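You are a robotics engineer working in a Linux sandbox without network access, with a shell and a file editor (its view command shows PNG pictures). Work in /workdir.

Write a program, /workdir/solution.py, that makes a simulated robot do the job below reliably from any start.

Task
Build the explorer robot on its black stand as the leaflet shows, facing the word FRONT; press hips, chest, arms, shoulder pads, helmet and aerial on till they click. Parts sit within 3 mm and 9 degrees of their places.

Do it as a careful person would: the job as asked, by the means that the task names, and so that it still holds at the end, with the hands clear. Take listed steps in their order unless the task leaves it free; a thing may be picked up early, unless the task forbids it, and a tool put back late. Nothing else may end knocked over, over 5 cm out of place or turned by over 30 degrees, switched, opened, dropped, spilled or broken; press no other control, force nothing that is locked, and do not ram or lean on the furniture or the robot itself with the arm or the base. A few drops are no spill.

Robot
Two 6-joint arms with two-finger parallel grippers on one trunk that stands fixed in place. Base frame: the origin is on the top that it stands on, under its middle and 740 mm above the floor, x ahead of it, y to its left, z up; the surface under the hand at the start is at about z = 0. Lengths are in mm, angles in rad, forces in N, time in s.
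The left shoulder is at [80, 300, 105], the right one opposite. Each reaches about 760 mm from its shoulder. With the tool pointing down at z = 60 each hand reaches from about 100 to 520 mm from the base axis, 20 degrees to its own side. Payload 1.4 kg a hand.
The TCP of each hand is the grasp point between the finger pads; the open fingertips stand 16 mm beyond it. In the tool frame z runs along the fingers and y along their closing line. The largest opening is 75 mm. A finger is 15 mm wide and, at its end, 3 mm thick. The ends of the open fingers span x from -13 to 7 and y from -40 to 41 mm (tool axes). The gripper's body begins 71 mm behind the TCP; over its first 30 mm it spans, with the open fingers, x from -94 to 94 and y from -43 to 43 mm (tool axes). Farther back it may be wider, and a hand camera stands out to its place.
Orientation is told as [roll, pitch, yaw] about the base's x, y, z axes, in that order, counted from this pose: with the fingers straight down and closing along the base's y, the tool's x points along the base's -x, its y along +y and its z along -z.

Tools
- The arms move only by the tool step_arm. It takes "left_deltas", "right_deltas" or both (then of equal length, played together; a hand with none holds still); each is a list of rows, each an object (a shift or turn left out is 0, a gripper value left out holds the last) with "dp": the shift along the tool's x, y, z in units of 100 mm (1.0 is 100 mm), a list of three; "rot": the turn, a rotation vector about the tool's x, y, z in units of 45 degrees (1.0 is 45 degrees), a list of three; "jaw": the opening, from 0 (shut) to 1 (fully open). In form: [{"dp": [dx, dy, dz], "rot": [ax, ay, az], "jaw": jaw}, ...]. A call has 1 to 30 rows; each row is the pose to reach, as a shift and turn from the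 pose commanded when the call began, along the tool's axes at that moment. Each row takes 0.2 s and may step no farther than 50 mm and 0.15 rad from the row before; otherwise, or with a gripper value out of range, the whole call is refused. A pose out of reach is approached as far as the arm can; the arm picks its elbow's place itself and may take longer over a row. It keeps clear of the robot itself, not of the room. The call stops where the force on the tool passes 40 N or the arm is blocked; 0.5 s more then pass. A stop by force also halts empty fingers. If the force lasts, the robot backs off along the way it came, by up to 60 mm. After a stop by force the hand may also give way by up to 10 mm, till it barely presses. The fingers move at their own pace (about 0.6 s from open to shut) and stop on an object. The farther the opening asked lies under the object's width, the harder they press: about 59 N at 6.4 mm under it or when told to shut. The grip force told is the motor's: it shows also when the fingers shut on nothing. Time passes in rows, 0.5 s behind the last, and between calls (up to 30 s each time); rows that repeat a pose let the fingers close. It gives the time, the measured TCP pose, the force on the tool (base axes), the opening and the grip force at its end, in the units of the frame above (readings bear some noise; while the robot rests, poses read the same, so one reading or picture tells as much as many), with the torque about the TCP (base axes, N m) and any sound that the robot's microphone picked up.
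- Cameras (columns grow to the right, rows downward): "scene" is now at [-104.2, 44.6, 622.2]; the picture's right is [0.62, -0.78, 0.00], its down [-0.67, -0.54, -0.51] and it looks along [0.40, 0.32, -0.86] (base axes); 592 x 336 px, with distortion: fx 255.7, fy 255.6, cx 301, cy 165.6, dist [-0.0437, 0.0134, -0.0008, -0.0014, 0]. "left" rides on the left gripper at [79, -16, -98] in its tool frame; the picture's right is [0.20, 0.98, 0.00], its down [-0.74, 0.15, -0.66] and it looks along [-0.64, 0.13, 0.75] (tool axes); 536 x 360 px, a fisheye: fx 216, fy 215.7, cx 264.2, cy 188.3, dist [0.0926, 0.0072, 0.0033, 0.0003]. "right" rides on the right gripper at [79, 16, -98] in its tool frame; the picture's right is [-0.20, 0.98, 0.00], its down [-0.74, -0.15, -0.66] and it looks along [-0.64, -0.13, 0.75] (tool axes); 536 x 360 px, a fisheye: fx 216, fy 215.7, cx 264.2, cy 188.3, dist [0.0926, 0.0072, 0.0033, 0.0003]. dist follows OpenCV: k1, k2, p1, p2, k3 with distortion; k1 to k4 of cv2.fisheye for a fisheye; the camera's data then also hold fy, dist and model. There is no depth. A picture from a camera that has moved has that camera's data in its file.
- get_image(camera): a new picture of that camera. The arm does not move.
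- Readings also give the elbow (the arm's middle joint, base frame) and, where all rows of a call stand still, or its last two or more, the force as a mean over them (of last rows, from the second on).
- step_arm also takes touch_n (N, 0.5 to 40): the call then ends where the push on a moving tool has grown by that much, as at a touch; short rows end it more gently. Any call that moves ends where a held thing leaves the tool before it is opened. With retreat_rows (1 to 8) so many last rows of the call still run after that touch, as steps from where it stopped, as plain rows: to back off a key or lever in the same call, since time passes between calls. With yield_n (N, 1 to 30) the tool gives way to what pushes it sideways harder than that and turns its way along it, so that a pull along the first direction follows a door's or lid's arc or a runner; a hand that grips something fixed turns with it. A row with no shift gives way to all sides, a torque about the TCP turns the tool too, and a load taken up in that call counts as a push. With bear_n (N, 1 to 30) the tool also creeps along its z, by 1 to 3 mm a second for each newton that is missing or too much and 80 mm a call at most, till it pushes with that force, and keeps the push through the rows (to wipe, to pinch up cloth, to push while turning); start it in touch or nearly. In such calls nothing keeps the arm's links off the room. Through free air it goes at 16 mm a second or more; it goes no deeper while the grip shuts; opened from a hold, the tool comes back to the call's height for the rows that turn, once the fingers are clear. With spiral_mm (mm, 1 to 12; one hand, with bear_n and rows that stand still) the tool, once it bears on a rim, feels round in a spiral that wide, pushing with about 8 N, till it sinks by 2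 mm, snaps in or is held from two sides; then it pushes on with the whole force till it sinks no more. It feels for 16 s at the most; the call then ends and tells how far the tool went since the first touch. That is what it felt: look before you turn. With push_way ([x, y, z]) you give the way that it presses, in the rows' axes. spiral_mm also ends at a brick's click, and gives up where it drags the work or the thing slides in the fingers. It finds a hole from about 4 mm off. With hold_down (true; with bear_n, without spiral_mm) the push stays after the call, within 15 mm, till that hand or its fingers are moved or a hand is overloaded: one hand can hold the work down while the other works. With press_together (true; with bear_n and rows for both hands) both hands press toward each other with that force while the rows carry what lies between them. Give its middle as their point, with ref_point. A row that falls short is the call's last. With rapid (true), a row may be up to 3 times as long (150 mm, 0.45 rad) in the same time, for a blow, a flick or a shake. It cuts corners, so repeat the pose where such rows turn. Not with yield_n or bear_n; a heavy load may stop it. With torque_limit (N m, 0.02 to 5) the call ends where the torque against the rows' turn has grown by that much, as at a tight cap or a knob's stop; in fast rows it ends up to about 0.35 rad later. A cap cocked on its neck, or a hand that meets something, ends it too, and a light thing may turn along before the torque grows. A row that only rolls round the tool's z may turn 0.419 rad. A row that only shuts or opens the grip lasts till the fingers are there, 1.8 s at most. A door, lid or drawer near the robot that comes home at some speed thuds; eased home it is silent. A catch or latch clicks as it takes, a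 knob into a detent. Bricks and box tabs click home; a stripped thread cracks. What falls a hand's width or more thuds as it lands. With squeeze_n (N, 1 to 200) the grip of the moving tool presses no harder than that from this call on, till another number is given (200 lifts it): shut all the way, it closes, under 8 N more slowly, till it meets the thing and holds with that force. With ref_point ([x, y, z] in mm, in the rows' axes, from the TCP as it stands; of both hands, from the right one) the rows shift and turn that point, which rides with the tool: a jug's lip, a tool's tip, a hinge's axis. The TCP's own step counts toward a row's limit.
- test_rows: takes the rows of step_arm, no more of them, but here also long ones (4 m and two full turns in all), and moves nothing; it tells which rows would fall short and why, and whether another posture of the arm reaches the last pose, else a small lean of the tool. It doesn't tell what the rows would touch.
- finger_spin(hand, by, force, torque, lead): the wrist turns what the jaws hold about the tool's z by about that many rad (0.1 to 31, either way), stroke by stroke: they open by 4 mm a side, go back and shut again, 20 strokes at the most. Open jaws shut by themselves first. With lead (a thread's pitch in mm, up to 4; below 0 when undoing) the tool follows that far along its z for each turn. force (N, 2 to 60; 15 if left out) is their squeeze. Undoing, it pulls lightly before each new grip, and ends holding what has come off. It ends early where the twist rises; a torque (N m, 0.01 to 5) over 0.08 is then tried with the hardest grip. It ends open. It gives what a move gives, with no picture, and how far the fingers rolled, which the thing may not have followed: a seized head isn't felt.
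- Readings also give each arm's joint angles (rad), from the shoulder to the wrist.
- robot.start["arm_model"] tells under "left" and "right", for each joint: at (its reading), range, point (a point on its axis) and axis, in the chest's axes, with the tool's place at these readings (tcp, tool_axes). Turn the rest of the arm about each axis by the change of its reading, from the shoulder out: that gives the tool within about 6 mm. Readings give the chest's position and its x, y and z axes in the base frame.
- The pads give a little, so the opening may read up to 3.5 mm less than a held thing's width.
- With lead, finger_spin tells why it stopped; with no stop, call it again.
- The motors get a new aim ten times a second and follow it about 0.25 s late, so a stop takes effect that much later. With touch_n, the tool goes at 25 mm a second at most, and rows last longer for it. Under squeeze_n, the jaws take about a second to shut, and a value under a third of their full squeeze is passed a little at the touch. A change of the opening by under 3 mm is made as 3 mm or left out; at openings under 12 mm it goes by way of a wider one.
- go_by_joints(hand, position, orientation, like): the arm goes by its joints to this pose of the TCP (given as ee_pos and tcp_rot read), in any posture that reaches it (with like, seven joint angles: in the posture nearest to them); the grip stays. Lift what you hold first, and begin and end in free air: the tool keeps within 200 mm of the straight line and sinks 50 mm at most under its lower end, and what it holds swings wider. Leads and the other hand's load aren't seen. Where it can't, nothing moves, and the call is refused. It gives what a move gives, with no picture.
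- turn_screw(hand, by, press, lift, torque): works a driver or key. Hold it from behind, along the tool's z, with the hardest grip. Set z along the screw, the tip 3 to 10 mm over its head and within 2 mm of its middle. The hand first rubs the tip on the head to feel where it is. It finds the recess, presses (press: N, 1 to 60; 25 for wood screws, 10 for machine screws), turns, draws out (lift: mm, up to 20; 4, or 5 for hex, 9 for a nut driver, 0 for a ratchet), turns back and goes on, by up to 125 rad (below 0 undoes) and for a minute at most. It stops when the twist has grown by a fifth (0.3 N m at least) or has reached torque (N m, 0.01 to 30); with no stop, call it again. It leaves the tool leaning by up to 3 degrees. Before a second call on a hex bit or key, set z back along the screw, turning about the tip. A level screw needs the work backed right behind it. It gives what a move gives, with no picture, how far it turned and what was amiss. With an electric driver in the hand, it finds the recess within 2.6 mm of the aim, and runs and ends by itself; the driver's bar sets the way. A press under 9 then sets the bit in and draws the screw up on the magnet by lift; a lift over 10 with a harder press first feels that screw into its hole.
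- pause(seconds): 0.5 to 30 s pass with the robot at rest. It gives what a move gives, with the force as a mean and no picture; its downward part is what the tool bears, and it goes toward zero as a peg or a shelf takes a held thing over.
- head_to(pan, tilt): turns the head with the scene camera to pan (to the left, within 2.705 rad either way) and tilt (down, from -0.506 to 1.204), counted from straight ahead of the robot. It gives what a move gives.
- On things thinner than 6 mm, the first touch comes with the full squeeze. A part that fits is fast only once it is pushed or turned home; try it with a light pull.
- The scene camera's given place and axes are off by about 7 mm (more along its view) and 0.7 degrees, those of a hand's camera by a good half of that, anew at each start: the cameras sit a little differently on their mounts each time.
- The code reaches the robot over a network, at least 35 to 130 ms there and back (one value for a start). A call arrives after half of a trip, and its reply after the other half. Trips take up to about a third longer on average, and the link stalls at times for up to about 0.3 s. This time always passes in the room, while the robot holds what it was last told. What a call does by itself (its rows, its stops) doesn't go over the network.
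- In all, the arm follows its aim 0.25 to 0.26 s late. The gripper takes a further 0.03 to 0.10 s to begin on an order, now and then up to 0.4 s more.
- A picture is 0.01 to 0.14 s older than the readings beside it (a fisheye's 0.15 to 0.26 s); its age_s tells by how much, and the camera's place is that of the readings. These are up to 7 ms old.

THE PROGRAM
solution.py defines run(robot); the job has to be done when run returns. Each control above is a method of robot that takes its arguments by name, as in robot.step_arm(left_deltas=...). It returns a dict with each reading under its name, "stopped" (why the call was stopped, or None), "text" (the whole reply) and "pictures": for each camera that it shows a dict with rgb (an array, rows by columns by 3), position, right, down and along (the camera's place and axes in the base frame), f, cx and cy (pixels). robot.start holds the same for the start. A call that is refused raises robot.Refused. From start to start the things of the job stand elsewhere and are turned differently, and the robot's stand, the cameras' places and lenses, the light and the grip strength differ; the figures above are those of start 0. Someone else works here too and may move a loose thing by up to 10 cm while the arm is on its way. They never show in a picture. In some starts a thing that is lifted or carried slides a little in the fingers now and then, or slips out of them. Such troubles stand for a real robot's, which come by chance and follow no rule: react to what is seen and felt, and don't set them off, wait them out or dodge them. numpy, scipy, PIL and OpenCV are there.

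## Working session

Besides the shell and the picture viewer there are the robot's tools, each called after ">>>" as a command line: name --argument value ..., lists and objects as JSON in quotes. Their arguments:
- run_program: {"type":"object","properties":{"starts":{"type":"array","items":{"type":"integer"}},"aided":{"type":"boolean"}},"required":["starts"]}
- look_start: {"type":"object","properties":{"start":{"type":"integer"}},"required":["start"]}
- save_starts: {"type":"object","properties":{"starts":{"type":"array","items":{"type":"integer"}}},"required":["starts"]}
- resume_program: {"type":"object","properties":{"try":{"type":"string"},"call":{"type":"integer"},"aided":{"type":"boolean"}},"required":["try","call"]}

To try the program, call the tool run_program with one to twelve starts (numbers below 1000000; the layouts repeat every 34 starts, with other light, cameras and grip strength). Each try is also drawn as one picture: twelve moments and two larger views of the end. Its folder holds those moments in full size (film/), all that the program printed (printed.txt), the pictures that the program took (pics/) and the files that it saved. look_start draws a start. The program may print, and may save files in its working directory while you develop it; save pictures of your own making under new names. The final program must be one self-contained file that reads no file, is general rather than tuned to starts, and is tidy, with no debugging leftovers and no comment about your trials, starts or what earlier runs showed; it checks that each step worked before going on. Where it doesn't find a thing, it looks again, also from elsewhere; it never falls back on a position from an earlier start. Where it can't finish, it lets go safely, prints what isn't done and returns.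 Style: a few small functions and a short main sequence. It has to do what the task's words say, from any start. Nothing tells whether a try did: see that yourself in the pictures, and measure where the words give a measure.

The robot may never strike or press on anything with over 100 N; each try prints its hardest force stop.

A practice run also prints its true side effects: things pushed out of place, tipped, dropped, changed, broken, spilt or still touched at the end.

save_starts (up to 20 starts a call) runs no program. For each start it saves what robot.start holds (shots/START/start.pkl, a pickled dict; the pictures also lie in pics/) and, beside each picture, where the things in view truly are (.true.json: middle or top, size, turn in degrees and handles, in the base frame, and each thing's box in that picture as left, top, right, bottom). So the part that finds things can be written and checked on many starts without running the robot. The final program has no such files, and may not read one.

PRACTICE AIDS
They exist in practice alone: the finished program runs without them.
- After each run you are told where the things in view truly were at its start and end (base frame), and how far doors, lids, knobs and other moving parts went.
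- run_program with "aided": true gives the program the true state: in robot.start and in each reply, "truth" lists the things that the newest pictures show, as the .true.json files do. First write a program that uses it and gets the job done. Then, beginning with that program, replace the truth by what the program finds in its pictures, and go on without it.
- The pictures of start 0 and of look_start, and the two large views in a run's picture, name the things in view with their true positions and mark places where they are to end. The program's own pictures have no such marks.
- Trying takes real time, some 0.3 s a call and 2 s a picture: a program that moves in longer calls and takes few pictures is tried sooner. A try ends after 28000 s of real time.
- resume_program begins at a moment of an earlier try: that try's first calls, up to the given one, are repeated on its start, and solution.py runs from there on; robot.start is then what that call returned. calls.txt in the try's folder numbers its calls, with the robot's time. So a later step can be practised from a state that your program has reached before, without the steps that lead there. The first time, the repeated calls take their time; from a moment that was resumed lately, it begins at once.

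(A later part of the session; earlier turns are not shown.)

```bash
cd /workdir; cat job.py
```

```text
from planner import *

class Handler(Planner):
    """Picking parts up, putting them down, and bringing them within easy reach."""

    def measure(self, thing, span=6):
        """Fits a thing that stands about where it is thought to in a new picture; tells if it is there."""
        pic, was = self.look(), thing.pose
        others = self.near(thing, [pic])
        quality = settle_any_way(thing, [View(pic, others)], others, span)
        note("  seen", thing.kind.name, quality, difference(thing.pose, was) * [1, 1, 1, 57, 57, 57])
        if thing.kind.round:
            thing.pose = thing.pose @ pose(rz(rotvec(inv(thing.pose) @ was)[2]))
        thing.pose = thing.pose if quality > .025 else was
        return quality > .025

    def approach(self, thing, planner):
        """Brings the open hand before a thing and measures it from there, till the plan holds for where it truly is."""
        for _ in range(3):
            plan, was = planner(), thing.pose
            if not plan:
                raise Trouble(f"there is no way to grip the {thing.kind.name}")
            note("  plan", plan.cost, "w", plan.width, "lean", np.degrees(np.arctan2(-plan.before[2, 0], -plan.before[2, 2])))
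            self.doing = [was @ plan.first]
            self.travel(plan.before, plan.opening)
            if not self.measure(thing) or self.stale:
                raise Trouble(f"the {thing.kind.name} or a part near it is not where it was")
            if np.abs(difference(thing.pose, was) / [5, 5, 5, .15, .15, .15]).max() < 1:
                return plan
        raise Trouble(f"the {thing.kind.name} cannot be measured")

    def grip(self, thing, planner):
        arm, plan = self.arm, self.approach(thing, planner)
        self.doing = [thing.pose @ plan.first, plan.goal @ plan.last]
        arm.slide(self.doing[0])
        arm.jaw(plan.width - 7)
        if not arm.holds() or abs(arm.width + 1 - plan.width) > 3.5:
            raise Trouble(f"the grip on the {thing.kind.name} is wrong")
        pic = self.look()
        was, y = thing.pose, unit(pic.tool[:3, 1] * [1, 1, 0])
        info, ahead = thing.freedom.copy(), np.cross(y, Z)
        info[:3, :3] += 8 * np.outer(ahead, ahead)
        thing.pose = pose(p=y * ((pic.tool - was @ plan.first)[:3, 3] @ y)) @ was
        thing.pose, share, _ = refine(thing.shape, thing.pose, [pic], info, self.near(thing, [pic]))
        self.held, self.in_hand = thing, inv(pic.tool) @ thing.pose @ plan.first @ inv(plan.last)
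        note("  gripped", arm.width - plan.width, "share", share, "in hand", difference(self.in_hand, inv(plan.last)) * [1, 1, 1, 57, 57, 57])
        return plan

    def lift(self):
        self.arm.rise(45 if self.held.pose[2, 3] > 2 and self.held.upright else 25)

    def fit_held(self, pic):
        """Measures anew where the held part lies in the hand; it may have slid down or swung between the fingers.

        How far off it is cannot be seen well, so that stays as it was gripped."""
        shape, T = self.held.shape, pic.tool @ self.in_hand
        self.held.pose, others, hinge = T, self.near(self.held, [pic]), pic.tool[:3, 1]
        grip, ray = inv(self.in_hand)[:3, 3], unit(pic.tool[:3, 3] - pic.pose[:3, 3])
        firm = np.diag([1, 1, 1, 1e5, 1e5, 1e5])
        firm[:3, :3] += 200 * np.outer(ray, ray)
        loose = firm.copy()
        loose[3:, 3:] -= (1e5 - 50) * np.outer(hinge, hinge)
        U, share, _ = refine(shape, T, [pic], firm, others, grip)
        V = search(shape, T, [pic], np.array([np.r_[np.cross(ray, hinge), 0 * Z], np.r_[0 * Z, hinge]]), (10, .25), others, pic.tool[:3, 3], 12)
        V, better, _ = refine(shape, V, [pic], loose, others, grip)
        if better > 1.3 * share:
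            note("  SLID", share, better, difference(V, T) * [1, 1, 1, 57, 57, 57])
            U, share = V, better
        self.held.pose, self.in_hand = U, inv(pic.tool) @ U
        pic.blockers = pic.blockers + [(shape, U)]
        if share < .08:
            raise Trouble(f"the {self.held.kind.name} has shifted in the hand")
        return share

    def let_go(self, T, opening):
        arm, thing = self.arm, self.held
        thing.pose, self.held = T, None
        arm.send([arm.aim] * 2, opening)
        self.draw_back(thing)

    def draw_back(self, *touched):
        arm = self.arm
        for need in (1.4, 0, -2):
            out = way_out(arm, arm.tool(), arm.width, self.obstacles(*touched * (need < 1)), need)
            if out is not None:
                return arm.slide(out)
        arm.follow(np.linspace(arm.q, way_clear(arm, self.obstacles()), 6)[1:])

    def put_down(self, goal, opening):
        self.arm.slide(lifted(goal, -1.5) @ inv(self.in_hand), 4)
        self.let_go(goal, opening)

    def move(self, thing, goal):
        plan = self.grip(thing, lambda: self.plan_move(thing, goal))
        self.lift()
        self.travel(lifted(goal, 18) @ inv(self.in_hand))
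        self.fit_held(self.look())
        self.put_down(goal, plan.ending)
        if not self.measure(thing):
            raise Trouble(f"the {thing.kind.name} does not stand where it was put")

    def set_aside(self):
        """Puts the held part down wherever that is easiest."""
        thing, G = self.held, inv(self.in_hand)
        places = self.places(thing) or self.places(Thing(thing.kind, pose(rx(1))))
        for k in np.argsort(comfort(self.arm, np.reshape(places, (-1, 4, 4)) @ G))[:60]:
            access = self.access(thing, places[k], G, self.arm.width)
            if access:
                self.travel(lifted(places[k], 18) @ G)
                return self.put_down(places[k], access[1])
        raise Trouble(f"there is no place for the {thing.kind.name}")

    def drag(self, thing, plan):
        """Draws a thing nearer by a pinch, and finds it again."""
        arm = self.arm
        first, last = self.doing = thing.pose @ plan.first, thing.pose @ plan.last
        self.travel(plan.before, plan.opening)
        self.look()
        if self.stale:
            raise Trouble(f"the {thing.kind.name} or a part near it is not where it was")
        arm.slide(first, 6)
        arm.jaw(0)
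        note("  pinch", thing.kind.name, plan.cost, "tilt", first[2, 1], "tip z", apply(first, [1, 0, 14.7])[2], plan.width, arm.width, "by", np.linalg.norm((last - first)[:3, 3]))
        arm.slide(lifted(last, 5))
        arm.slide(last)
        arm.jaw(plan.opening)
        thing.pose = last @ inv(plan.first)
        self.draw_back(thing)
        self.take_stock(self.look_at(thing.middle), True, [thing])
        if self.missing():
            raise Trouble(f"the {thing.kind.name} is not where it was drawn to")

    def look_at(self, place):
        """Two pictures of a place, from the left and from the right."""
        (azimuth, radius), pics = self.bearing(place), []
        for side in (-1, 1):
            for _ in range(200):
                shift, back, up, lean = self.dice.uniform((3, 10, 20, 0), (14, 130, 140, 45))
                T = self.arm.cal.trunk() @ about_base(azimuth + side * shift, max(radius - back, 130), place[2] + up, lean)
                q = self.arm.joints(T)
                if (margin(q) > .05 and q[2] > .4 and unit(apply(inv(T @ LENS), place))[2] > .85
                        and clearance(self.arm, q, OPEN, self.obstacles(), far=26) > 25):
                    self.travel(T, OPEN)
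                    pics.append(self.look())
                    break
        return pics

    def fetch(self, thing, limit=120, depth=0):
        """One move that helps to get a thing to a handy place: its own, or that of a part in the way. Tells if there was one."""
        plan = self.way_to(thing)
        blocker = None if plan or depth > 2 else self.blocker(thing)
        if blocker and self.fetch(blocker, depth=depth + 1):
            return True
        plan = plan or self.way_to(thing, 25)
        if plan and plan.goal is None:
            self.drag(thing, plan)
        elif plan and (plan := self.plan_regrasp(thing, limit)):
            self.move(thing, plan.goal)
        return bool(plan)

    def look_ahead(self):
        """Once the legs are on, fetches the far parts before the growing figure stands in the arm's way."""
        step = len(self.built)
        for kind, *_ in STEPS[step + 1:] if step > 5 else ():
            for _ in range(8):
                far = [t for t in self.loose() if t.kind is kind and self.radius(t) > 470 and (
                    self.turn_of(t) > 9 and (step > 8 or self.way_to(t, 10)) or not self.imagined(step + 1, t, True).way_to(t, 10))]
                if not (far and self.fetch(far[0])):
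                    break

class Job(Handler):
    """Mounting the parts, step by step."""

    def level(self, seat):
        """Where the held part's mouth is, from its place on the figure."""
        return apply(inv(seat.at()) @ self.arm.tool() @ self.in_hand, seat.kind.mouth) - seat.kind.mouth

    def sight(self, seat):
        """Measures the held part and the part that takes it in one picture."""
        support, pic = seat.support, self.look()
        share = self.fit_held(pic)
        was = support.pose
        support.pose, share2, _ = refine(support.shape, was, [pic], np.diag([10, 10, 30, 1e7, 1e7, 1e3]), self.near(support, [pic]))
        support.pose[2, 3] = was[2, 3]
        note("  S", share, share2, difference(support.pose, was)[[0, 1, 5]] * [1, 1, 57], "at", self.level(seat) - [0, 0, seat.entry],
             "rot", rotvec(inv(seat.at()) @ self.arm.tool() @ self.in_hand) * 57)

    def engage(self, seat, ahead, aside):
        """Sets the held part down just short of its place and slides it outward till it drops in. Tells if it did."""
        arm, kind, entry, out = self.arm, seat.kind, seat.entry, self.arm.outward()
        side, sunk = np.cross(Z, out), lambda: entry - self.level(seat)[2]
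        start = lambda: pose(p=(ahead - 3) * out + aside * side) @ seat.at(entry) @ kind.lean
        arm.slide(lifted(start(), 6) @ inv(self.in_hand), 5)
        self.sight(seat)
        point = apply(self.in_hand, kind.mouth)
        landing = apply(start(), kind.mouth) - apply(arm.tool(), point)
        arm.steer(point, landing + np.vstack([np.linspace(3 * Z, -5 * Z, 5), np.linspace(0 * out, 7.5 * out, 13) - 6.5 * Z]))
        first = self.level(seat) - [0, 0, entry]
        arm.steer(point, np.outer(np.sin(np.arange(1, 9) * np.pi / 3), 2 * side) - np.linspace(3 * Z, min(9, entry + 1 - sunk()) * Z, 8))
        note("  engaged", first, self.level(seat) - [0, 0, entry], np.array(arm.reply["left_wrist_force"]))
        if sunk() > 4:
            self.sight(seat)
        return sunk() > 4

    def thread(self, seat):
        """Carries the held part to its peg or hole and gets it started there."""
        self.lift()
        self.travel(seat.at(seat.entry + 20) @ seat.kind.lean @ inv(self.in_hand))
        self.sight(seat)
        for ahead, aside in (0, 0), (0, 0), (0, -1.3), (0, 1.3), (-3, 0), (3, 0), (0, -2.5), (0, 2.5):
            if self.engage(seat, ahead, aside):
                return
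            self.arm.rise(seat.entry + 8 - self.level(seat)[2], 4)
        raise Trouble(f"the {seat.kind.name} does not find its place")

    def press(self, seat):
        """Presses the held part down, harder and harder, till it clicks.

        A push on a shoulder aims between the legs, also while it eases, so as not to lever the hips off."""
        arm, aside = self.arm, np.sign(seat.offset[0])
        base, point = arm.aim.copy(), apply(self.in_hand, seat.kind.mouth)
        for force in (10, 14, 17, 20, 22, 24, 26, 29, 32, 36) if aside else (12, 38, 44) if seat.kind in (HIPS, CHEST) else (10, 16, 22, 26, 30, 36):
            inward = -min(.45 * force, 10.5) * aside * seat.at()[:3, 0]
            arm.push(base, point, inward - force * Z)
            if self.clicked():
                break
        note("  press", force, self.level(seat), np.array(arm.reply["left_wrist_force"]), arm.snaps, arm.pops, "rot", rotvec(inv(seat.at()) @ self.arm.tool() @ self.in_hand) * 57)
        arm.push(base, point, .8 * inward - 7 * Z)
        arm.send([base] * 2)

    def clicked(self):
        """Whether a click has been heard in the present step, if one is due."""
        return not self.seat().click or self.arm.snaps > self.snaps_before

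    def unclicked(self):
        """How many joints, up to that of the present step, are not heard to be home."""
        return max(0, sum(step[-1] for step in STEPS[:len(self.built) + 1]) - self.arm.snaps + self.arm.pops)

    def mount(self, thing, seat):
        arm, started = self.arm, seat.height_of(thing) is not None
        plan = self.grip(thing, lambda: self.plan_mount(thing, seat))
        if not started:
            self.thread(seat)
        top = min(self.level(seat)[2], seat.entry - 7)
        for height in np.linspace(top, plan.ending, int(abs(top - plan.ending) / 40) + 2)[1:]:
            arm.slide(pose(p=-.8 * arm.outward()) @ seat.at(height) @ inv(self.in_hand), 6)
            note("  down", self.level(seat), np.array(arm.reply["left_wrist_force"]), "rot", rotvec(inv(seat.at()) @ self.arm.tool() @ self.in_hand) * 57)
        if seat.click:
            self.press(seat)
        self.let_go(seat.at(), plan.width + 8)
        self.check(thing, seat)

    def check(self, thing, seat):
        """Looks whether a part sits in its place; if so, the step is done."""
        pic = self.look()
        others = self.near(thing, [pic])
        T = search(thing.shape, seat.at(), [pic], np.eye(6)[[2]], [12], others, steps=12)
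        T, share, _ = refine(thing.shape, T, [pic], np.diag([3, 3, .1, 1e4, 1e4, 30]), others)
        off = difference(T, seat.at())
        note("  mounted", share, off * [1, 1, 1, 57, 57, 57])
        low = off[2] < 2.5 + 2 * (seat.click + self.unclicked())
        thing.pose = seat.at(0 if low else off[2]) @ pose(rz(off[5] * (not thing.kind.round)))
        if share < .08 or not low or not self.clicked():
            raise Trouble(f"the {thing.kind.name} is not home")
        self.built.append(thing)

    def build(self):
        """Mounts the next part, fetching it first if it cannot be mounted from where it is."""
        self.look_ahead()
        for limit in (12, 16, 16, 20, 30, 30, 30, 30):
            seat = self.seat()
            parts = [t for t in self.loose() if t.kind is seat.kind]
            started = [t for t in parts if seat.height_of(t) is not None]
            options = [(self.plan_mount(t, seat, 30), t) for t in started or parts]
            if not options:
                raise Trouble(f"no {seat.kind.name} is to be seen")
            plan, thing = min(options, key=lambda o: o[0].cost if o[0] else 99 - o[1].upright)
            if plan and (started or plan.cost < limit or not self.fetch(thing, 2 * plan.cost)):
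                return self.mount(thing, seat)
            if not plan and (started or not self.fetch(thing)):
                break
        raise Trouble(f"the {seat.kind.name} cannot be brought to its place")

    def free_hand(self):
        arm, thing, seat = self.arm, self.held, self.seat()
        if thing and arm.holds():
            thing.pose = arm.tool() @ self.in_hand
            if seat.height_of(thing) is None:
                arm.rise(20)
                return self.set_aside()
            return self.let_go(thing.pose, arm.width + 9)
        if thing:
            self.things.remove(thing)
            self.held = None
        if clearance(arm, arm.q, arm.width, self.obstacles(), far=16) < 15:
            arm.jaw(max(arm.opening, arm.width + 12))
            self.draw_back(*self.loose())

    def recover(self):
        """Frees the hand and looks at everything anew, the place of the next part too."""
        seat = self.all(STAND) and self.seat()
        self.free_hand()
        self.survey(self.look_at(apply(seat.at(seat.entry / 2), seat.kind.shape.middle)) if seat else [])
        for thing in self.all(seat.kind) if seat else ():
            if thing not in self.built and (seat.height_of(thing) or 9) < 2.5 and self.clicked():
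                thing.pose = seat.at()
                return self.built.append(thing)

    def complete(self, step):
        """Does one step of the leaflet, trying again after any trouble. Tells whether it is done."""
        self.snaps_before, self.arm.shunned = self.arm.snaps, []
        for attempt in range(10):
            try:
                self.doing = []
                if attempt or self.stale or self.missing():
                    self.recover()
                if len(self.built) == step:
                    self.build()
                return True
            except Trouble as trouble:
                print(f"step {step + 1}: {trouble}")
                self.arm.shunned += self.doing
        return False
```

```bash
cd /workdir; cat kin.py cam.py calib.py shapes.py
```

```text
import copy
import itertools
from collections import namedtuple
from functools import cached_property, lru_cache

import cv2
import numpy as np
from scipy.spatial import ConvexHull
from scipy.spatial.transform import Rotation as Rot

# ---------------------------------------------------------------- poses and the left arm's kinematics

X, Y, Z = np.eye(3)
DOWN = np.diag([-1.0, 1.0, -1.0])
BASE, HAND = np.array([60.0, 300, 105]), np.array([-44, 0, -166.25])
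LIMITS = np.array([[-2.583, 3.019], [-1.536, 2.059], [0.035, 3.054], [-1.536, 1.536], [0.035, 3.107], [-2.059, 2.059]])


def rx(a):
    c, s = np.cos(a), np.sin(a)
    return np.array([[1, 0, 0], [0, c, -s], [0, s, c]])


def ry(a):
    c, s = np.cos(a), np.sin(a)
    return np.array([[c, 0, s], [0, 1, 0], [-s, 0, c]])


def rz(a):
    c, s = np.cos(a), np.sin(a)
    return np.array([[c, -s, 0], [s, c, 0], [0, 0, 1]])


def pose(R=np.eye(3), p=(0, 0, 0)):
    T = np.eye(4)
    T[:3, :3], T[:3, 3] = R, p
    return T


def inv(T):
    return pose(T[:3, :3].T, -T[:3, :3].T @ T[:3, 3])


def apply(T, points):
    return points @ T[:3, :3].T + T[:3, 3]


def unit(v):
    return v / np.linalg.norm(v, axis=-1, keepdims=True)


def turn(w):
    return Rot.from_rotvec(w).as_matrix()


def rotvec(T):
    return Rot.from_matrix(T[:3, :3]).as_rotvec()


def difference(A, B):
    """The shift and the rotation vector that lead from pose B to pose A."""
    return np.r_[A[:3, 3] - B[:3, 3], rotvec(A[:3, :3] @ B[:3, :3].T)]


def shifted(T, d):
    return pose(turn(d[3:]) @ T[:3, :3], T[:3, 3] + d[:3])


def moved(T, d, pivot):
    return pose(p=pivot + d[:3]) @ pose(turn(d[3:])) @ pose(p=-pivot) @ T


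def lifted(T, height):
    return pose(p=(0, 0, height)) @ T


def tool(yaw, lean, roll=0):
    """The tool's axes when it heads towards yaw and leans outward from pointing down (degrees)."""
    return rz(np.radians(yaw)) @ ry(-np.radians(lean)) @ rx(np.radians(roll)) @ DOWN


def chain(q):
    """The tool's pose, and a point and the axis of each joint."""
    A = rz(-q[0])
    shoulder = BASE + A @ [20, 0, 0]
    elbow = shoulder + A @ ry(q[1]) @ [0, 0, 264]
    wrist = elbow + A @ ry(q[1] + q[2] - np.pi / 2) @ [245, 0, 60]
    B = A @ ry(q[1] + q[2] + q[3] - np.pi)
    knuckle = wrist + B @ [0, 0, -74]
    C = B @ rx(q[4] - np.pi / 2) @ rz(q[5])
    return (pose(C @ DOWN, knuckle + C @ HAND), np.array([BASE, shoulder, elbow, wrist, knuckle, knuckle]),
            np.array([-Z, A[:, 1], A[:, 1], A[:, 1], B[:, 0], C[:, 2]]))


def fk(q):
    return chain(q)[0]


def jac(q, point=np.zeros(3)):
    """How a point of the tool shifts, and the tool turns, with each joint."""
    T, points, axes = chain(q)
    return np.vstack([np.cross(axes, apply(T, point) - points).T, axes.T])


def links(q):
    """Middles and radii of balls that hold the elbow, the forearm and the wrist motors."""
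    _, points, axes = chain(q)
    forearm = points[3] - np.outer(np.linspace(0, 245, 9), rz(-q[0]) @ ry(q[1] + q[2] - np.pi / 2) @ X)
    return np.vstack([forearm, points[2], points[4], points[4] + 58 * axes[4]]), np.array([42, 40, 38, 38, 38, 40, 45, 55, 58, 58, 42, 42])


def weight_lever(q):
    """The lever of the hand's weight about each joint."""
    return -jac(q, np.array([-40, 0, -110]))[2]


def ik(T):
    """Joint angles for a tool pose, or for a list of them; not a number where it is out of reach."""
    C = T[..., :3, :3] @ DOWN
    x, y, z = (T[..., :3, 3] - C @ HAND - BASE).T
    yaw, rows = np.arctan2(y, x), np.moveaxis(C, (-2, -1), (0, 1))
    ahead, side = np.cos(yaw) * rows[0] + np.sin(yaw) * rows[1], np.cos(yaw) * rows[1] - np.sin(yaw) * rows[0]
    pitch, forearm = np.arctan2(ahead[2], rows[2, 2]), np.hypot(245, 60)
    out, up = np.hypot(x, y) + 74 * np.sin(pitch) - 20, z + 74 * np.cos(pitch)
    with np.errstate(invalid="ignore"):
        bend = np.arccos((out ** 2 + up ** 2 - 264 ** 2 - forearm ** 2) / (2 * 264 * forearm))
    shoulder = np.arctan2(out, up) - np.arctan2(forearm * np.sin(bend), 264 + forearm * np.cos(bend))
    elbow = bend + np.arctan2(60, 245)
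    return np.array([-yaw, shoulder, elbow, pitch + np.pi - shoulder - elbow, np.arccos(np.clip(side[2], -1, 1)), np.arctan2(side[0], side[1])]).T


def margin(q):
    """How far the joints keep from their stops; below zero where they cannot take these angles."""
    return np.fmax(np.minimum(q - LIMITS[:, 0], LIMITS[:, 1] - q).min(-1), -1)


def read_pose(reply):
    return pose(Rot.from_euler("xyz", reply["left_tcp_rot"]).as_matrix() @ DOWN, reply["left_ee_pos"])
from kin import *
GRID = 20.0
class Picture:
    def __init__(self, data):
        self.rgb = data["rgb"].astype(np.float32)
        self.focal = np.array([data["f"], data["fy"]]); self.centre = np.array([data["cx"], data["cy"]])
        self.dist = np.array(data["dist"], float); self.fisheye = data["model"] == "fisheye"
        axes = np.array([data["right"], data["down"], data["along"]], float).T
        u, _, vt = np.linalg.svd(axes)
        self.told = pose(u @ vt, data["position"]); self.pose = self.told.copy()
    tints = own = info = None; blockers = ()
    def shows(self, uv, rim=3):
        return ((uv > rim) & (uv < np.array(self.rgb.shape[1::-1]) - 1 - rim)).all(-1)
    def pixels(self, v):
        k = self.dist
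        if self.fisheye:
            r = np.hypot(v[..., 0], v[..., 1]) + 1e-9
            a = np.arctan2(r, v[..., 2]); a2 = a * a
            n = v[..., :2] * (a * (1 + a2 * (k[0] + a2 * (k[1] + a2 * (k[2] + a2 * k[3])))) / r)[..., None]
        else:
            z = np.maximum(v[..., 2], 1e-3)
            x, y = v[..., 0] / z, v[..., 1] / z; r2 = np.minimum(x * x + y * y, 4)
            g = 1 + r2 * (k[0] + r2 * (k[1] + r2 * k[4]))
            n = np.stack([x * g + 2 * k[2] * x * y + k[3] * (r2 + 2 * x * x), y * g + k[2] * (r2 + 2 * y * y) + 2 * k[3] * x * y], -1)
        return n * self.focal + self.centre
    def project(self, P, T=None):
        T = self.pose if T is None else T
        return self.pixels((P - T[:3, 3]) @ T[:3, :3])
    def rays(self, uv):
        n = (np.asarray(uv, float) - self.centre) / self.focal; k = self.dist
        if self.fisheye:
            d = np.hypot(n[..., 0], n[..., 1]) + 1e-9; a = np.minimum(d, 1.5)
            for _ in range(5):
                a2 = a * a
                a = a - (a * (1 + a2 * (k[0] + a2 * (k[1] + a2 * (k[2] + a2 * k[3])))) - d) / (1 + a2 * (3 * k[0] + a2 * (5 * k[1] + a2 * (7 * k[2] + 9 * a2 * k[3]))))
            return np.concatenate([n * (np.sin(a) / d)[..., None], np.cos(a)[..., None]], -1)
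        v = np.concatenate([n, np.ones(n.shape[:-1] + (1,))], -1)
        for _ in range(8):
            v[..., :2] += (np.asarray(uv) - self.pixels(v)) / self.focal
        return v / np.linalg.norm(v, axis=-1, keepdims=True)
    def on_level(self, uv, z=0.0):
        d = self.rays(uv) @ self.pose[:3, :3].T
        return self.pose[:3, 3] + d * ((z - self.pose[2, 3]) / np.minimum(d[..., 2:], -1e-6))
def sample(im, uv):
    sh = uv.shape[:-1]
    m = np.ascontiguousarray(uv.reshape(-1, 1, 2) if len(sh) != 2 else uv, np.float32)
    return cv2.remap(im, m, None, cv2.INTER_LINEAR, borderMode=cv2.BORDER_REPLICATE).reshape(sh + im.shape[2:])
def matmask(pic):
    L = np.log(cv2.GaussianBlur(pic.rgb, (0, 0), 1.2) + 6)
    gr, bg = L[..., 1] - L[..., 0], L[..., 2] - L[..., 1]
    return ((gr > 0.16) & (bg > -0.45) & (bg < 0.03)).astype(np.uint8)
def ridges(pic):
    """unit rays of points on the grid lines and normals of planes through line and camera"""
    mask = cv2.erode(matmask(pic), np.ones((5, 5), np.uint8))
    g = np.log(cv2.GaussianBlur(pic.rgb @ np.float32([.3, .4, .3]), (0, 0), 1.1) + 6)
    d = lambda im, x, y: cv2.Sobel(im, cv2.CV_32F, x, y, ksize=3) / (8 if x + y == 1 else 4)
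    gx, gy, xx, yy, xy = d(g, 1, 0), d(g, 0, 1), d(g, 2, 0), d(g, 0, 2), d(g, 1, 1)
    a, b = (cv2.GaussianBlur(t, (0, 0), 0.7) for t in ((xx - yy) / 2, xy))
    lam = (xx + yy) / 2 - np.hypot(a, b)
    y, x = np.nonzero((mask > 0) & (lam < -0.004) & (np.hypot(a, b) > -0.3 * lam))
    w = -lam * (lam < 0) * mask
    a2, b2 = (cv2.GaussianBlur(t * w, (0, 0), 2.0)[y, x] for t in (a, b))
    ang = 0.5 * np.arctan2(-b2, -a2); n = np.stack([np.cos(ang), np.sin(ang)], 1)
    t = -(gx[y, x] * n[:, 0] + gy[y, x] * n[:, 1]) / lam[y, x]
    ok = np.abs(t) < 0.55
    uv = (np.stack([x, y], 1) + n * t[:, None])[ok]; n = n[ok]
    r = pic.rays(uv); m = np.cross(r, pic.rays(uv + n[:, ::-1] * [1, -1]))
    return r, m / np.linalg.norm(m, axis=1, keepdims=True), -lam[y, x][ok], uv
def level(R, r, m, w):
    for s in (0.2, 0.12, 0.08, 0.05, 0.05, 0.04, 0.04):
        M = m @ R.T; ax = (np.abs(M[:, 1]) < np.abs(M[:, 0])).astype(int)
        e = M[np.arange(len(M)), ax]; J = np.cross(M, np.eye(3)[ax])
        W = w / (1 + (e / s) ** 2) ** 2 * ((r @ R[2]) < -0.15)
        R = turn(-np.linalg.solve(J.T * W @ J + 1e-3 * np.eye(3), J.T * W @ e)) @ R
    return R
def gridterms(T, r, m):
    D = r @ T[:3, :3].T; M = m @ T[:3, :3].T; i = np.arange(len(r))
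    ax = (np.abs(M[:, 0]) < np.abs(M[:, 1])).astype(int)   # coordinate that is constant along the line
    h = T[2, 3]; s = -h / np.minimum(D[:, 2], -1e-3)
    off = D[i, ax] * s; c = T[ax, 3] + off
    e = (c + GRID / 2) % GRID - GRID / 2
    N = np.eye(3)[ax] * h + np.outer(off, [0, 0, 1]); rho = np.hypot(h, off); N /= rho[:, None]
    k = 216 / s
    res = e * h / rho * k; gap = GRID * h / rho * k
    J = np.hstack([N * k[:, None], np.cross(D, N) * 216])
    ok = (D[:, 2] < -0.1) & (gap > 5) & (np.abs(M[i, 1 - ax]) < 0.2)
    return res, J, gap, ok, c, ax
def gridfit(T, r, m, w, scales=(3, 2, 2, 1.2, 1.2, 0.7, 0.7, 0.5, 0.5)):
    for s in scales:
        res, J, gap, ok, c, ax = gridterms(T, r, m)
        W = w * ok * (gap > 4 * s) / (1 + (res / s) ** 2) ** 2
        H = J.T * W @ J
        T = shifted(T, -np.linalg.solve(H + np.diag([.1] * 3 + [3000] * 3), J.T * W @ res))
    res, J, gap, ok, c, ax = gridterms(T, r, m)
    return T, H, float((w * ok * (np.abs(res) < 0.7)).sum()), float((w*ok).sum())
def gridpose(pic, T, wide=True):
    r, m, w, uv = ridges(pic); w = np.minimum(w / 0.015, 1)
    if len(r) < 100: return None
    R = level(T[:3, :3], r, m, w); best = None
    for tilt in ([0,0,0],[.015,0,0],[-.015,0,0],[0,.015,0],[0,-.015,0]):
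        T1 = pose(turn(tilt)@R, T[:3, 3]); res, J, gap, ok, c, ax = gridterms(T1, r, m)
        ok &= gap > 9
        hs = np.arange(-25, 25.1, 1.0) + T[2, 3]; off = (c - T[ax, 3]) / T[2, 3]
        Z = np.array([np.exp(2j * np.pi / GRID * (T[a, 3] + np.outer(hs, off[ok & (ax == a)]))) @ w[ok & (ax == a)] for a in (0, 1)])
        k = np.abs(Z).sum(0).argmax()
        T1[:3, 3] = [*(T[:2, 3] - np.angle(Z[:, k]) * GRID / 2 / np.pi), hs[k]]
        out = gridfit(T1, r, m, w)
        if best is None or out[2] > best[2]: best = out
    return best
from cam import *

class Calibration:
    """Where an arm's tool and camera truly are, learnt from the mat's grid.

    Unknowns, six of each: joint offsets, joint play, give under gravity, place of the trunk, camera mount."""
    SPREAD = np.array([.035] * 6 + [.003, .001, .001, .002, .001, .001] + [1e-5, .006, .004, .006, .008, 1e-5]
                      + [60, 60, 3, .005, .008, .15] + [4] * 3 + [.005] * 3)

    def __init__(self, mount):
        self.mount0 = mount
        self.x = np.zeros(30); self.x[[13, 15, 16, 22]] = .006, .005, .01, -.017; self.cov = np.diag(self.SPREAD ** 2)
        self.prior = np.diag(self.SPREAD ** -2.0); self.pull = self.prior @ self.x
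        self.seen = []

    def terms(self, q, push):
        load = weight_lever(q) / [1, 300, 300, 100, 100, 100]
        return np.hstack([np.eye(6), np.diag(np.tanh(push / .004)), np.diag(load)])

    def trunk(self):
        return shifted(np.eye(4), self.x[18:24])

    def mount(self):
        return shifted(self.mount0, self.x[24:])

    def tool(self, q, push=np.zeros(6)):
        return self.trunk() @ fk(q + self.terms(q, push) @ self.x[:18])

    def joints(self, T, push=np.zeros(6)):
        q = ik(inv(self.trunk()) @ T)
        return q - self.terms(q, push) @ self.x[:18]

    def camera(self, q, B):
        T, points, axes = chain(q + B @ self.x[:18])
        C = T @ self.mount()
        J = np.zeros((6, 30))
        J[:, :18] = np.vstack([np.cross(axes, C[:3, 3] - points).T, axes.T]) @ B
        J[:, 18:24] = np.eye(6); J[:3, 21:24] = np.cross(np.eye(3), C[:3, 3]).T
        J[:3, 24:27] = J[3:, 27:] = T[:3, :3]
        return self.trunk() @ C, J

    def pin_mount(self, mount):
        """Takes in where the camera sees the point between the fingers."""
        A = np.zeros((3, 30)); A[:, 24:27] = np.eye(3); A[:, 27:] = np.cross(self.mount0[:3, 3], np.eye(3)).T
        self.prior += A.T @ A / .15 ** 2; self.pull += A.T @ A[:, 24:] @ difference(mount, self.mount0) / .15 ** 2
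        self.solve()

    def learn(self, q, push, C, cov):
        self.seen = self.seen[-79:] + [(q, self.terms(q, push), C, np.linalg.inv(cov + NOISE))]
        self.solve()

    def solve(self):
        for _ in range(2):
            H, g = self.prior.copy(), self.pull - self.prior @ self.x
            for q, B, C, W in self.seen:
                model, J = self.camera(q, B)
                e = difference(C, model)
                W = W / (1 + e @ W @ e / 25)
                H += J.T @ W @ J; g += J.T @ W @ e
            self.cov = np.linalg.inv(H); self.x = self.x + self.cov @ g

NOISE = np.diag(np.array([.6] * 3 + [.003] * 3) ** 2)

def grid_pose(pic, C, mat):
    """The camera's pose by the mat's grid, to within whole squares, and its covariance; None where too little of it shows."""
    out = gridpose(pic, inv(mat) @ C)
    if out is None or out[2] < 200 or out[2] < .66 * out[3]:
        return None
    A = np.kron(np.eye(2), mat[:3, :3])
    return mat @ out[0], A @ np.linalg.inv(out[1] + np.diag([.01] * 3 + [100] * 3)) @ A.T * 4

def unwrap(cal, pic, mat):
    """Picks the grid's square by the calibration: the pose, its misfit, and by how much the next square is worse."""
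    C, J = cal.camera(pic.q, cal.terms(pic.q, pic.push))
    T, cov = pic.grid
    W = np.linalg.inv(J @ cal.cov @ J.T + NOISE + cov)
    near = np.rint(mat[:3, :2].T @ (C - T)[:3, 3] / GRID)
    poses = [pose(p=mat[:3, :2] @ (near + [i, j]) * GRID) @ T for i in (-1, 0, 1) for j in (-1, 0, 1)]
    misfit = np.array([difference(U, C) @ W @ difference(U, C) for U in poses])
    return poses[misfit.argmin()], misfit.min(), np.sort(misfit)[1] - misfit.min()

def find_mat(pic, C):
    """A frame on the mat's grid, fixed so that the camera of this picture stands where it is thought to."""
    r, m, w, uv = ridges(pic)
    lines = np.cross(m @ C[:3, :3].T, [0, 0, 1])
    frame = pose(rz(np.angle(np.minimum(w, .015) @ np.exp(4j * np.arctan2(lines[:, 1], lines[:, 0]))) / 4), (0, 0, .4))
    guess = inv(frame) @ C
    T = gridpose(pic, guess)[0]
    return pose(p=C[:3, 3] * [1, 1, 0]) @ pose(rz(-difference(T, guess)[5])) @ pose(p=-(frame @ T)[:3, 3] * [1, 1, 0]) @ frame
from calib import *

# Each paint's tint on an upright face (log red/green, log blue/green, log brightness, all against the mat's colour)
# and how far hue and brightness stray from that.
TINTS = {"white": (0, -.03, .3, .07, .4), "grey": (-.04, -.02, -.15, .07, .35), "black": (-.03, .02, -.85, .08, .35),
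         "purple": (.44, .7, -.2, .2, .6), "orange": (.52, -.58, -.25, .17, .6), "blue": (-.68, .19, -.3, .16, .6),
         "yellow": (.14, -.92, 0, .18, .6), "green": (-.27, -.56, -.25, .13, .6), "mat": (-.32, -.09, -.7, .07, .5),
         "wood": (.13, -.22, -.05, .055, .6), "visor": (-.5, .2, -.6, .3, .5), "hole": (0, 0, -1.3, .3, .6), "any": (0, 0, 0, 9, 9)}
PAINTS, PALETTE = list(TINTS), np.float32(list(TINTS.values()))
MAT, WOOD, HOLE, ANY = (PAINTS.index(name) for name in ("mat", "wood", "hole", "any"))

def likeness(tints, paint, rise=None):
    """From 0 to 1, how like a paint the tints are; rise is the upward part of the face's normal, if that is known."""
    p = PALETTE[paint]
    shade = tints[..., 2] - p[..., 2] - .55 * (.5 if rise is None else rise)
    d = ((tints[..., 0] - p[..., 0]) ** 2 + (tints[..., 1] - p[..., 1]) ** 2) / p[..., 3] ** 2
    return (1 + (d + (shade / p[..., 4]) ** 2 * (.3 if rise is None else 1)) / 6) ** -2

def tint(pic, mat_colour):
    logs = np.log(cv2.GaussianBlur(pic.rgb, (0, 0), .7) / mat_colour * [.7, 1, .9] + .08)
    red, blue = logs[..., 0] - logs[..., 1], logs[..., 2] - logs[..., 1]
    red = np.where(pic.rgb[..., 0] > 245, np.maximum(red, np.minimum(-.6 * blue, .13)), red)
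    pic.tints = np.dstack([red, blue, logs.mean(-1)]).astype(np.float32)

def ring(z, wx, wy, c=0.0, x=0.0, y=0.0):
    """Corners of a level rectangle, cut off by c."""
    a, b = wx / 2, wy / 2
    return [(x + i * u, y + j * v, z) for u, v in ([(a - c, b), (a, b - c)] if c else [(a, b)]) for i in (-1, 1) for j in (-1, 1)]

def disc(z, d, x=0.0, y=0.0):
    return [(x + d / 2 * np.cos(a), y + d / 2 * np.sin(a), z) for a in np.arange(16) * np.pi / 8]

def block(z0, z1, *size, **at):
    return ring(z0, *size, **at) + ring(z1, *size, **at)

def rod(z0, z1, d, **at):
    return disc(z0, d, **at) + disc(z1, d, **at)

def peg(z0, z1, w, tip, **at):
    return block(z0, z1 - tip, w, w, **at) + ring(z1, w - 2 * tip * .6, w - 2 * tip * .6, **at)

class Shape:
    """A union of painted convex solids."""

    def __init__(self, *solids):
        self.solids = solids
        self.points = np.vstack([p for _, p in solids]).astype(float)
        planes, first, paint, edges, start = [], [], [], [], 0
        for name, points in solids:
            hull = ConvexHull(points)
            alike = (np.abs(hull.equations[:, None] - hull.equations) < [.02, .02, .02, .3]).all(-1)
            faces, face = np.unique(alike.argmax(1), return_inverse=True)
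            for i, corners in enumerate(hull.simplices):
                for k, j in enumerate(hull.neighbors[i]):
                    if face[i] < face[j]:
                        edges.append([*np.delete(corners, k) + start, face[i] + len(planes), face[j] + len(planes)])
            first.append(len(planes)); planes += list(hull.equations[faces]); paint += [PAINTS.index(name)] * len(faces)
            start += len(points)
        self.planes, self.first, self.paint, self.edges = map(np.array, (planes, first, paint, edges))
        self.solid = np.searchsorted(self.first, np.arange(len(planes)), "right") - 1
        self.low, self.high = self.points.min(0), self.points.max(0)
        ends = self.points[self.edges[:, :2]]
        dots = np.vstack([np.linspace(a, b, int(np.linalg.norm(b - a) / 7) + 2) for a, b in ends])
        self.dots = dots[np.unique(np.rint(dots / 3), axis=0, return_index=True)[1]]
        self.middle, self.radius = (self.low + self.high) / 2, np.linalg.norm(self.high - self.low) / 2

    def cast(self, T, origin, rays):
        """Distance along each ray to the shape standing at T (inf for a miss), and the face that it meets."""
        o, r = (origin - T[:3, 3]) @ T[:3, :3], rays @ T[:3, :3]
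        reach, face = np.full(len(r), np.inf), np.zeros(len(r), int)
        v = self.middle - o
        near = np.nonzero(v @ v - np.maximum(r @ v, 0) ** 2 < self.radius ** 2)[0]
        if len(near):
            slope = (r[near] @ self.planes[:, :3].T).astype(np.float32) + np.float32(1e-9)
            t = -(self.planes[:, :3] @ o + self.planes[:, 3]).astype(np.float32) / slope
            enter = np.where(slope < 0, t, -np.inf)
            a = np.maximum.reduceat(enter, self.first, 1)
            a[(a > np.minimum.reduceat(np.where(slope > 0, t, np.inf), self.first, 1)) | (a < 0)] = np.inf
            reach[near] = a.min(1)
            face[near] = np.where(self.solid == a.argmin(1)[:, None], enter, -np.inf).argmax(1)
        return reach, face

    def gap(self, T, points):
        """How far points lie outside the shape (at least); below zero inside."""
        local = (points - T[:3, 3]) @ T[:3, :3]
        return np.maximum.reduceat(local @ self.planes[:, :3].T + self.planes[:, 3], self.first, -1).min(-1)

FINGER = [(14.7, -3.8, 6.3, .1, 2.6), (8.7, -11, 6.1, .3, 3.8), (-6.3, -23.3, 6, .6, 5.9), (-23.3, -33.7, 8.6, .5, 9.1),
          (-46.3, -51, 9.4, 1.1, 17.4), (-63, -56, 11, 1, 24)]

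def finger_solids(width, count):
    cuts = [[[(x, s * (width / 2 + gap + t), z) for x in (a, b) for t in (0, thick)] for z, a, b, gap, thick in FINGER] for s in (-1, 1)]
    return [("any", c[k] + c[k + 1]) for c in cuts for k in range(count)]

@lru_cache(100)
def gripper(width):
    """The fingers at an opening, and the body behind them, in the tool frame."""
    return Shape(*finger_solids(width, 5), ("any", block(-100, -63, 106, max(86, width + 50), x=-41)))

LENS = pose(np.array([[.203, -.738, -.643], [.979, .153, .133], [0, -.657, .754]]), (79, -16, -98))
WRIST = Shape(("any", apply(LENS, np.array(block(-24, 3, 24, 24)))), ("any", block(-135, -100, 76, 30, x=34, y=-16)),
              ("any", rod(-200, -100, 78, x=-44)))
BODY = Shape(("any", rod(0, 60, 132, x=60, y=300)), ("any", rod(60, 165, 148, x=60, y=300)),
              ("any", block(0, 4, 76, 216, x=50, y=300)), ("any", rod(0, 600, 120, x=-12, y=-8)))
```

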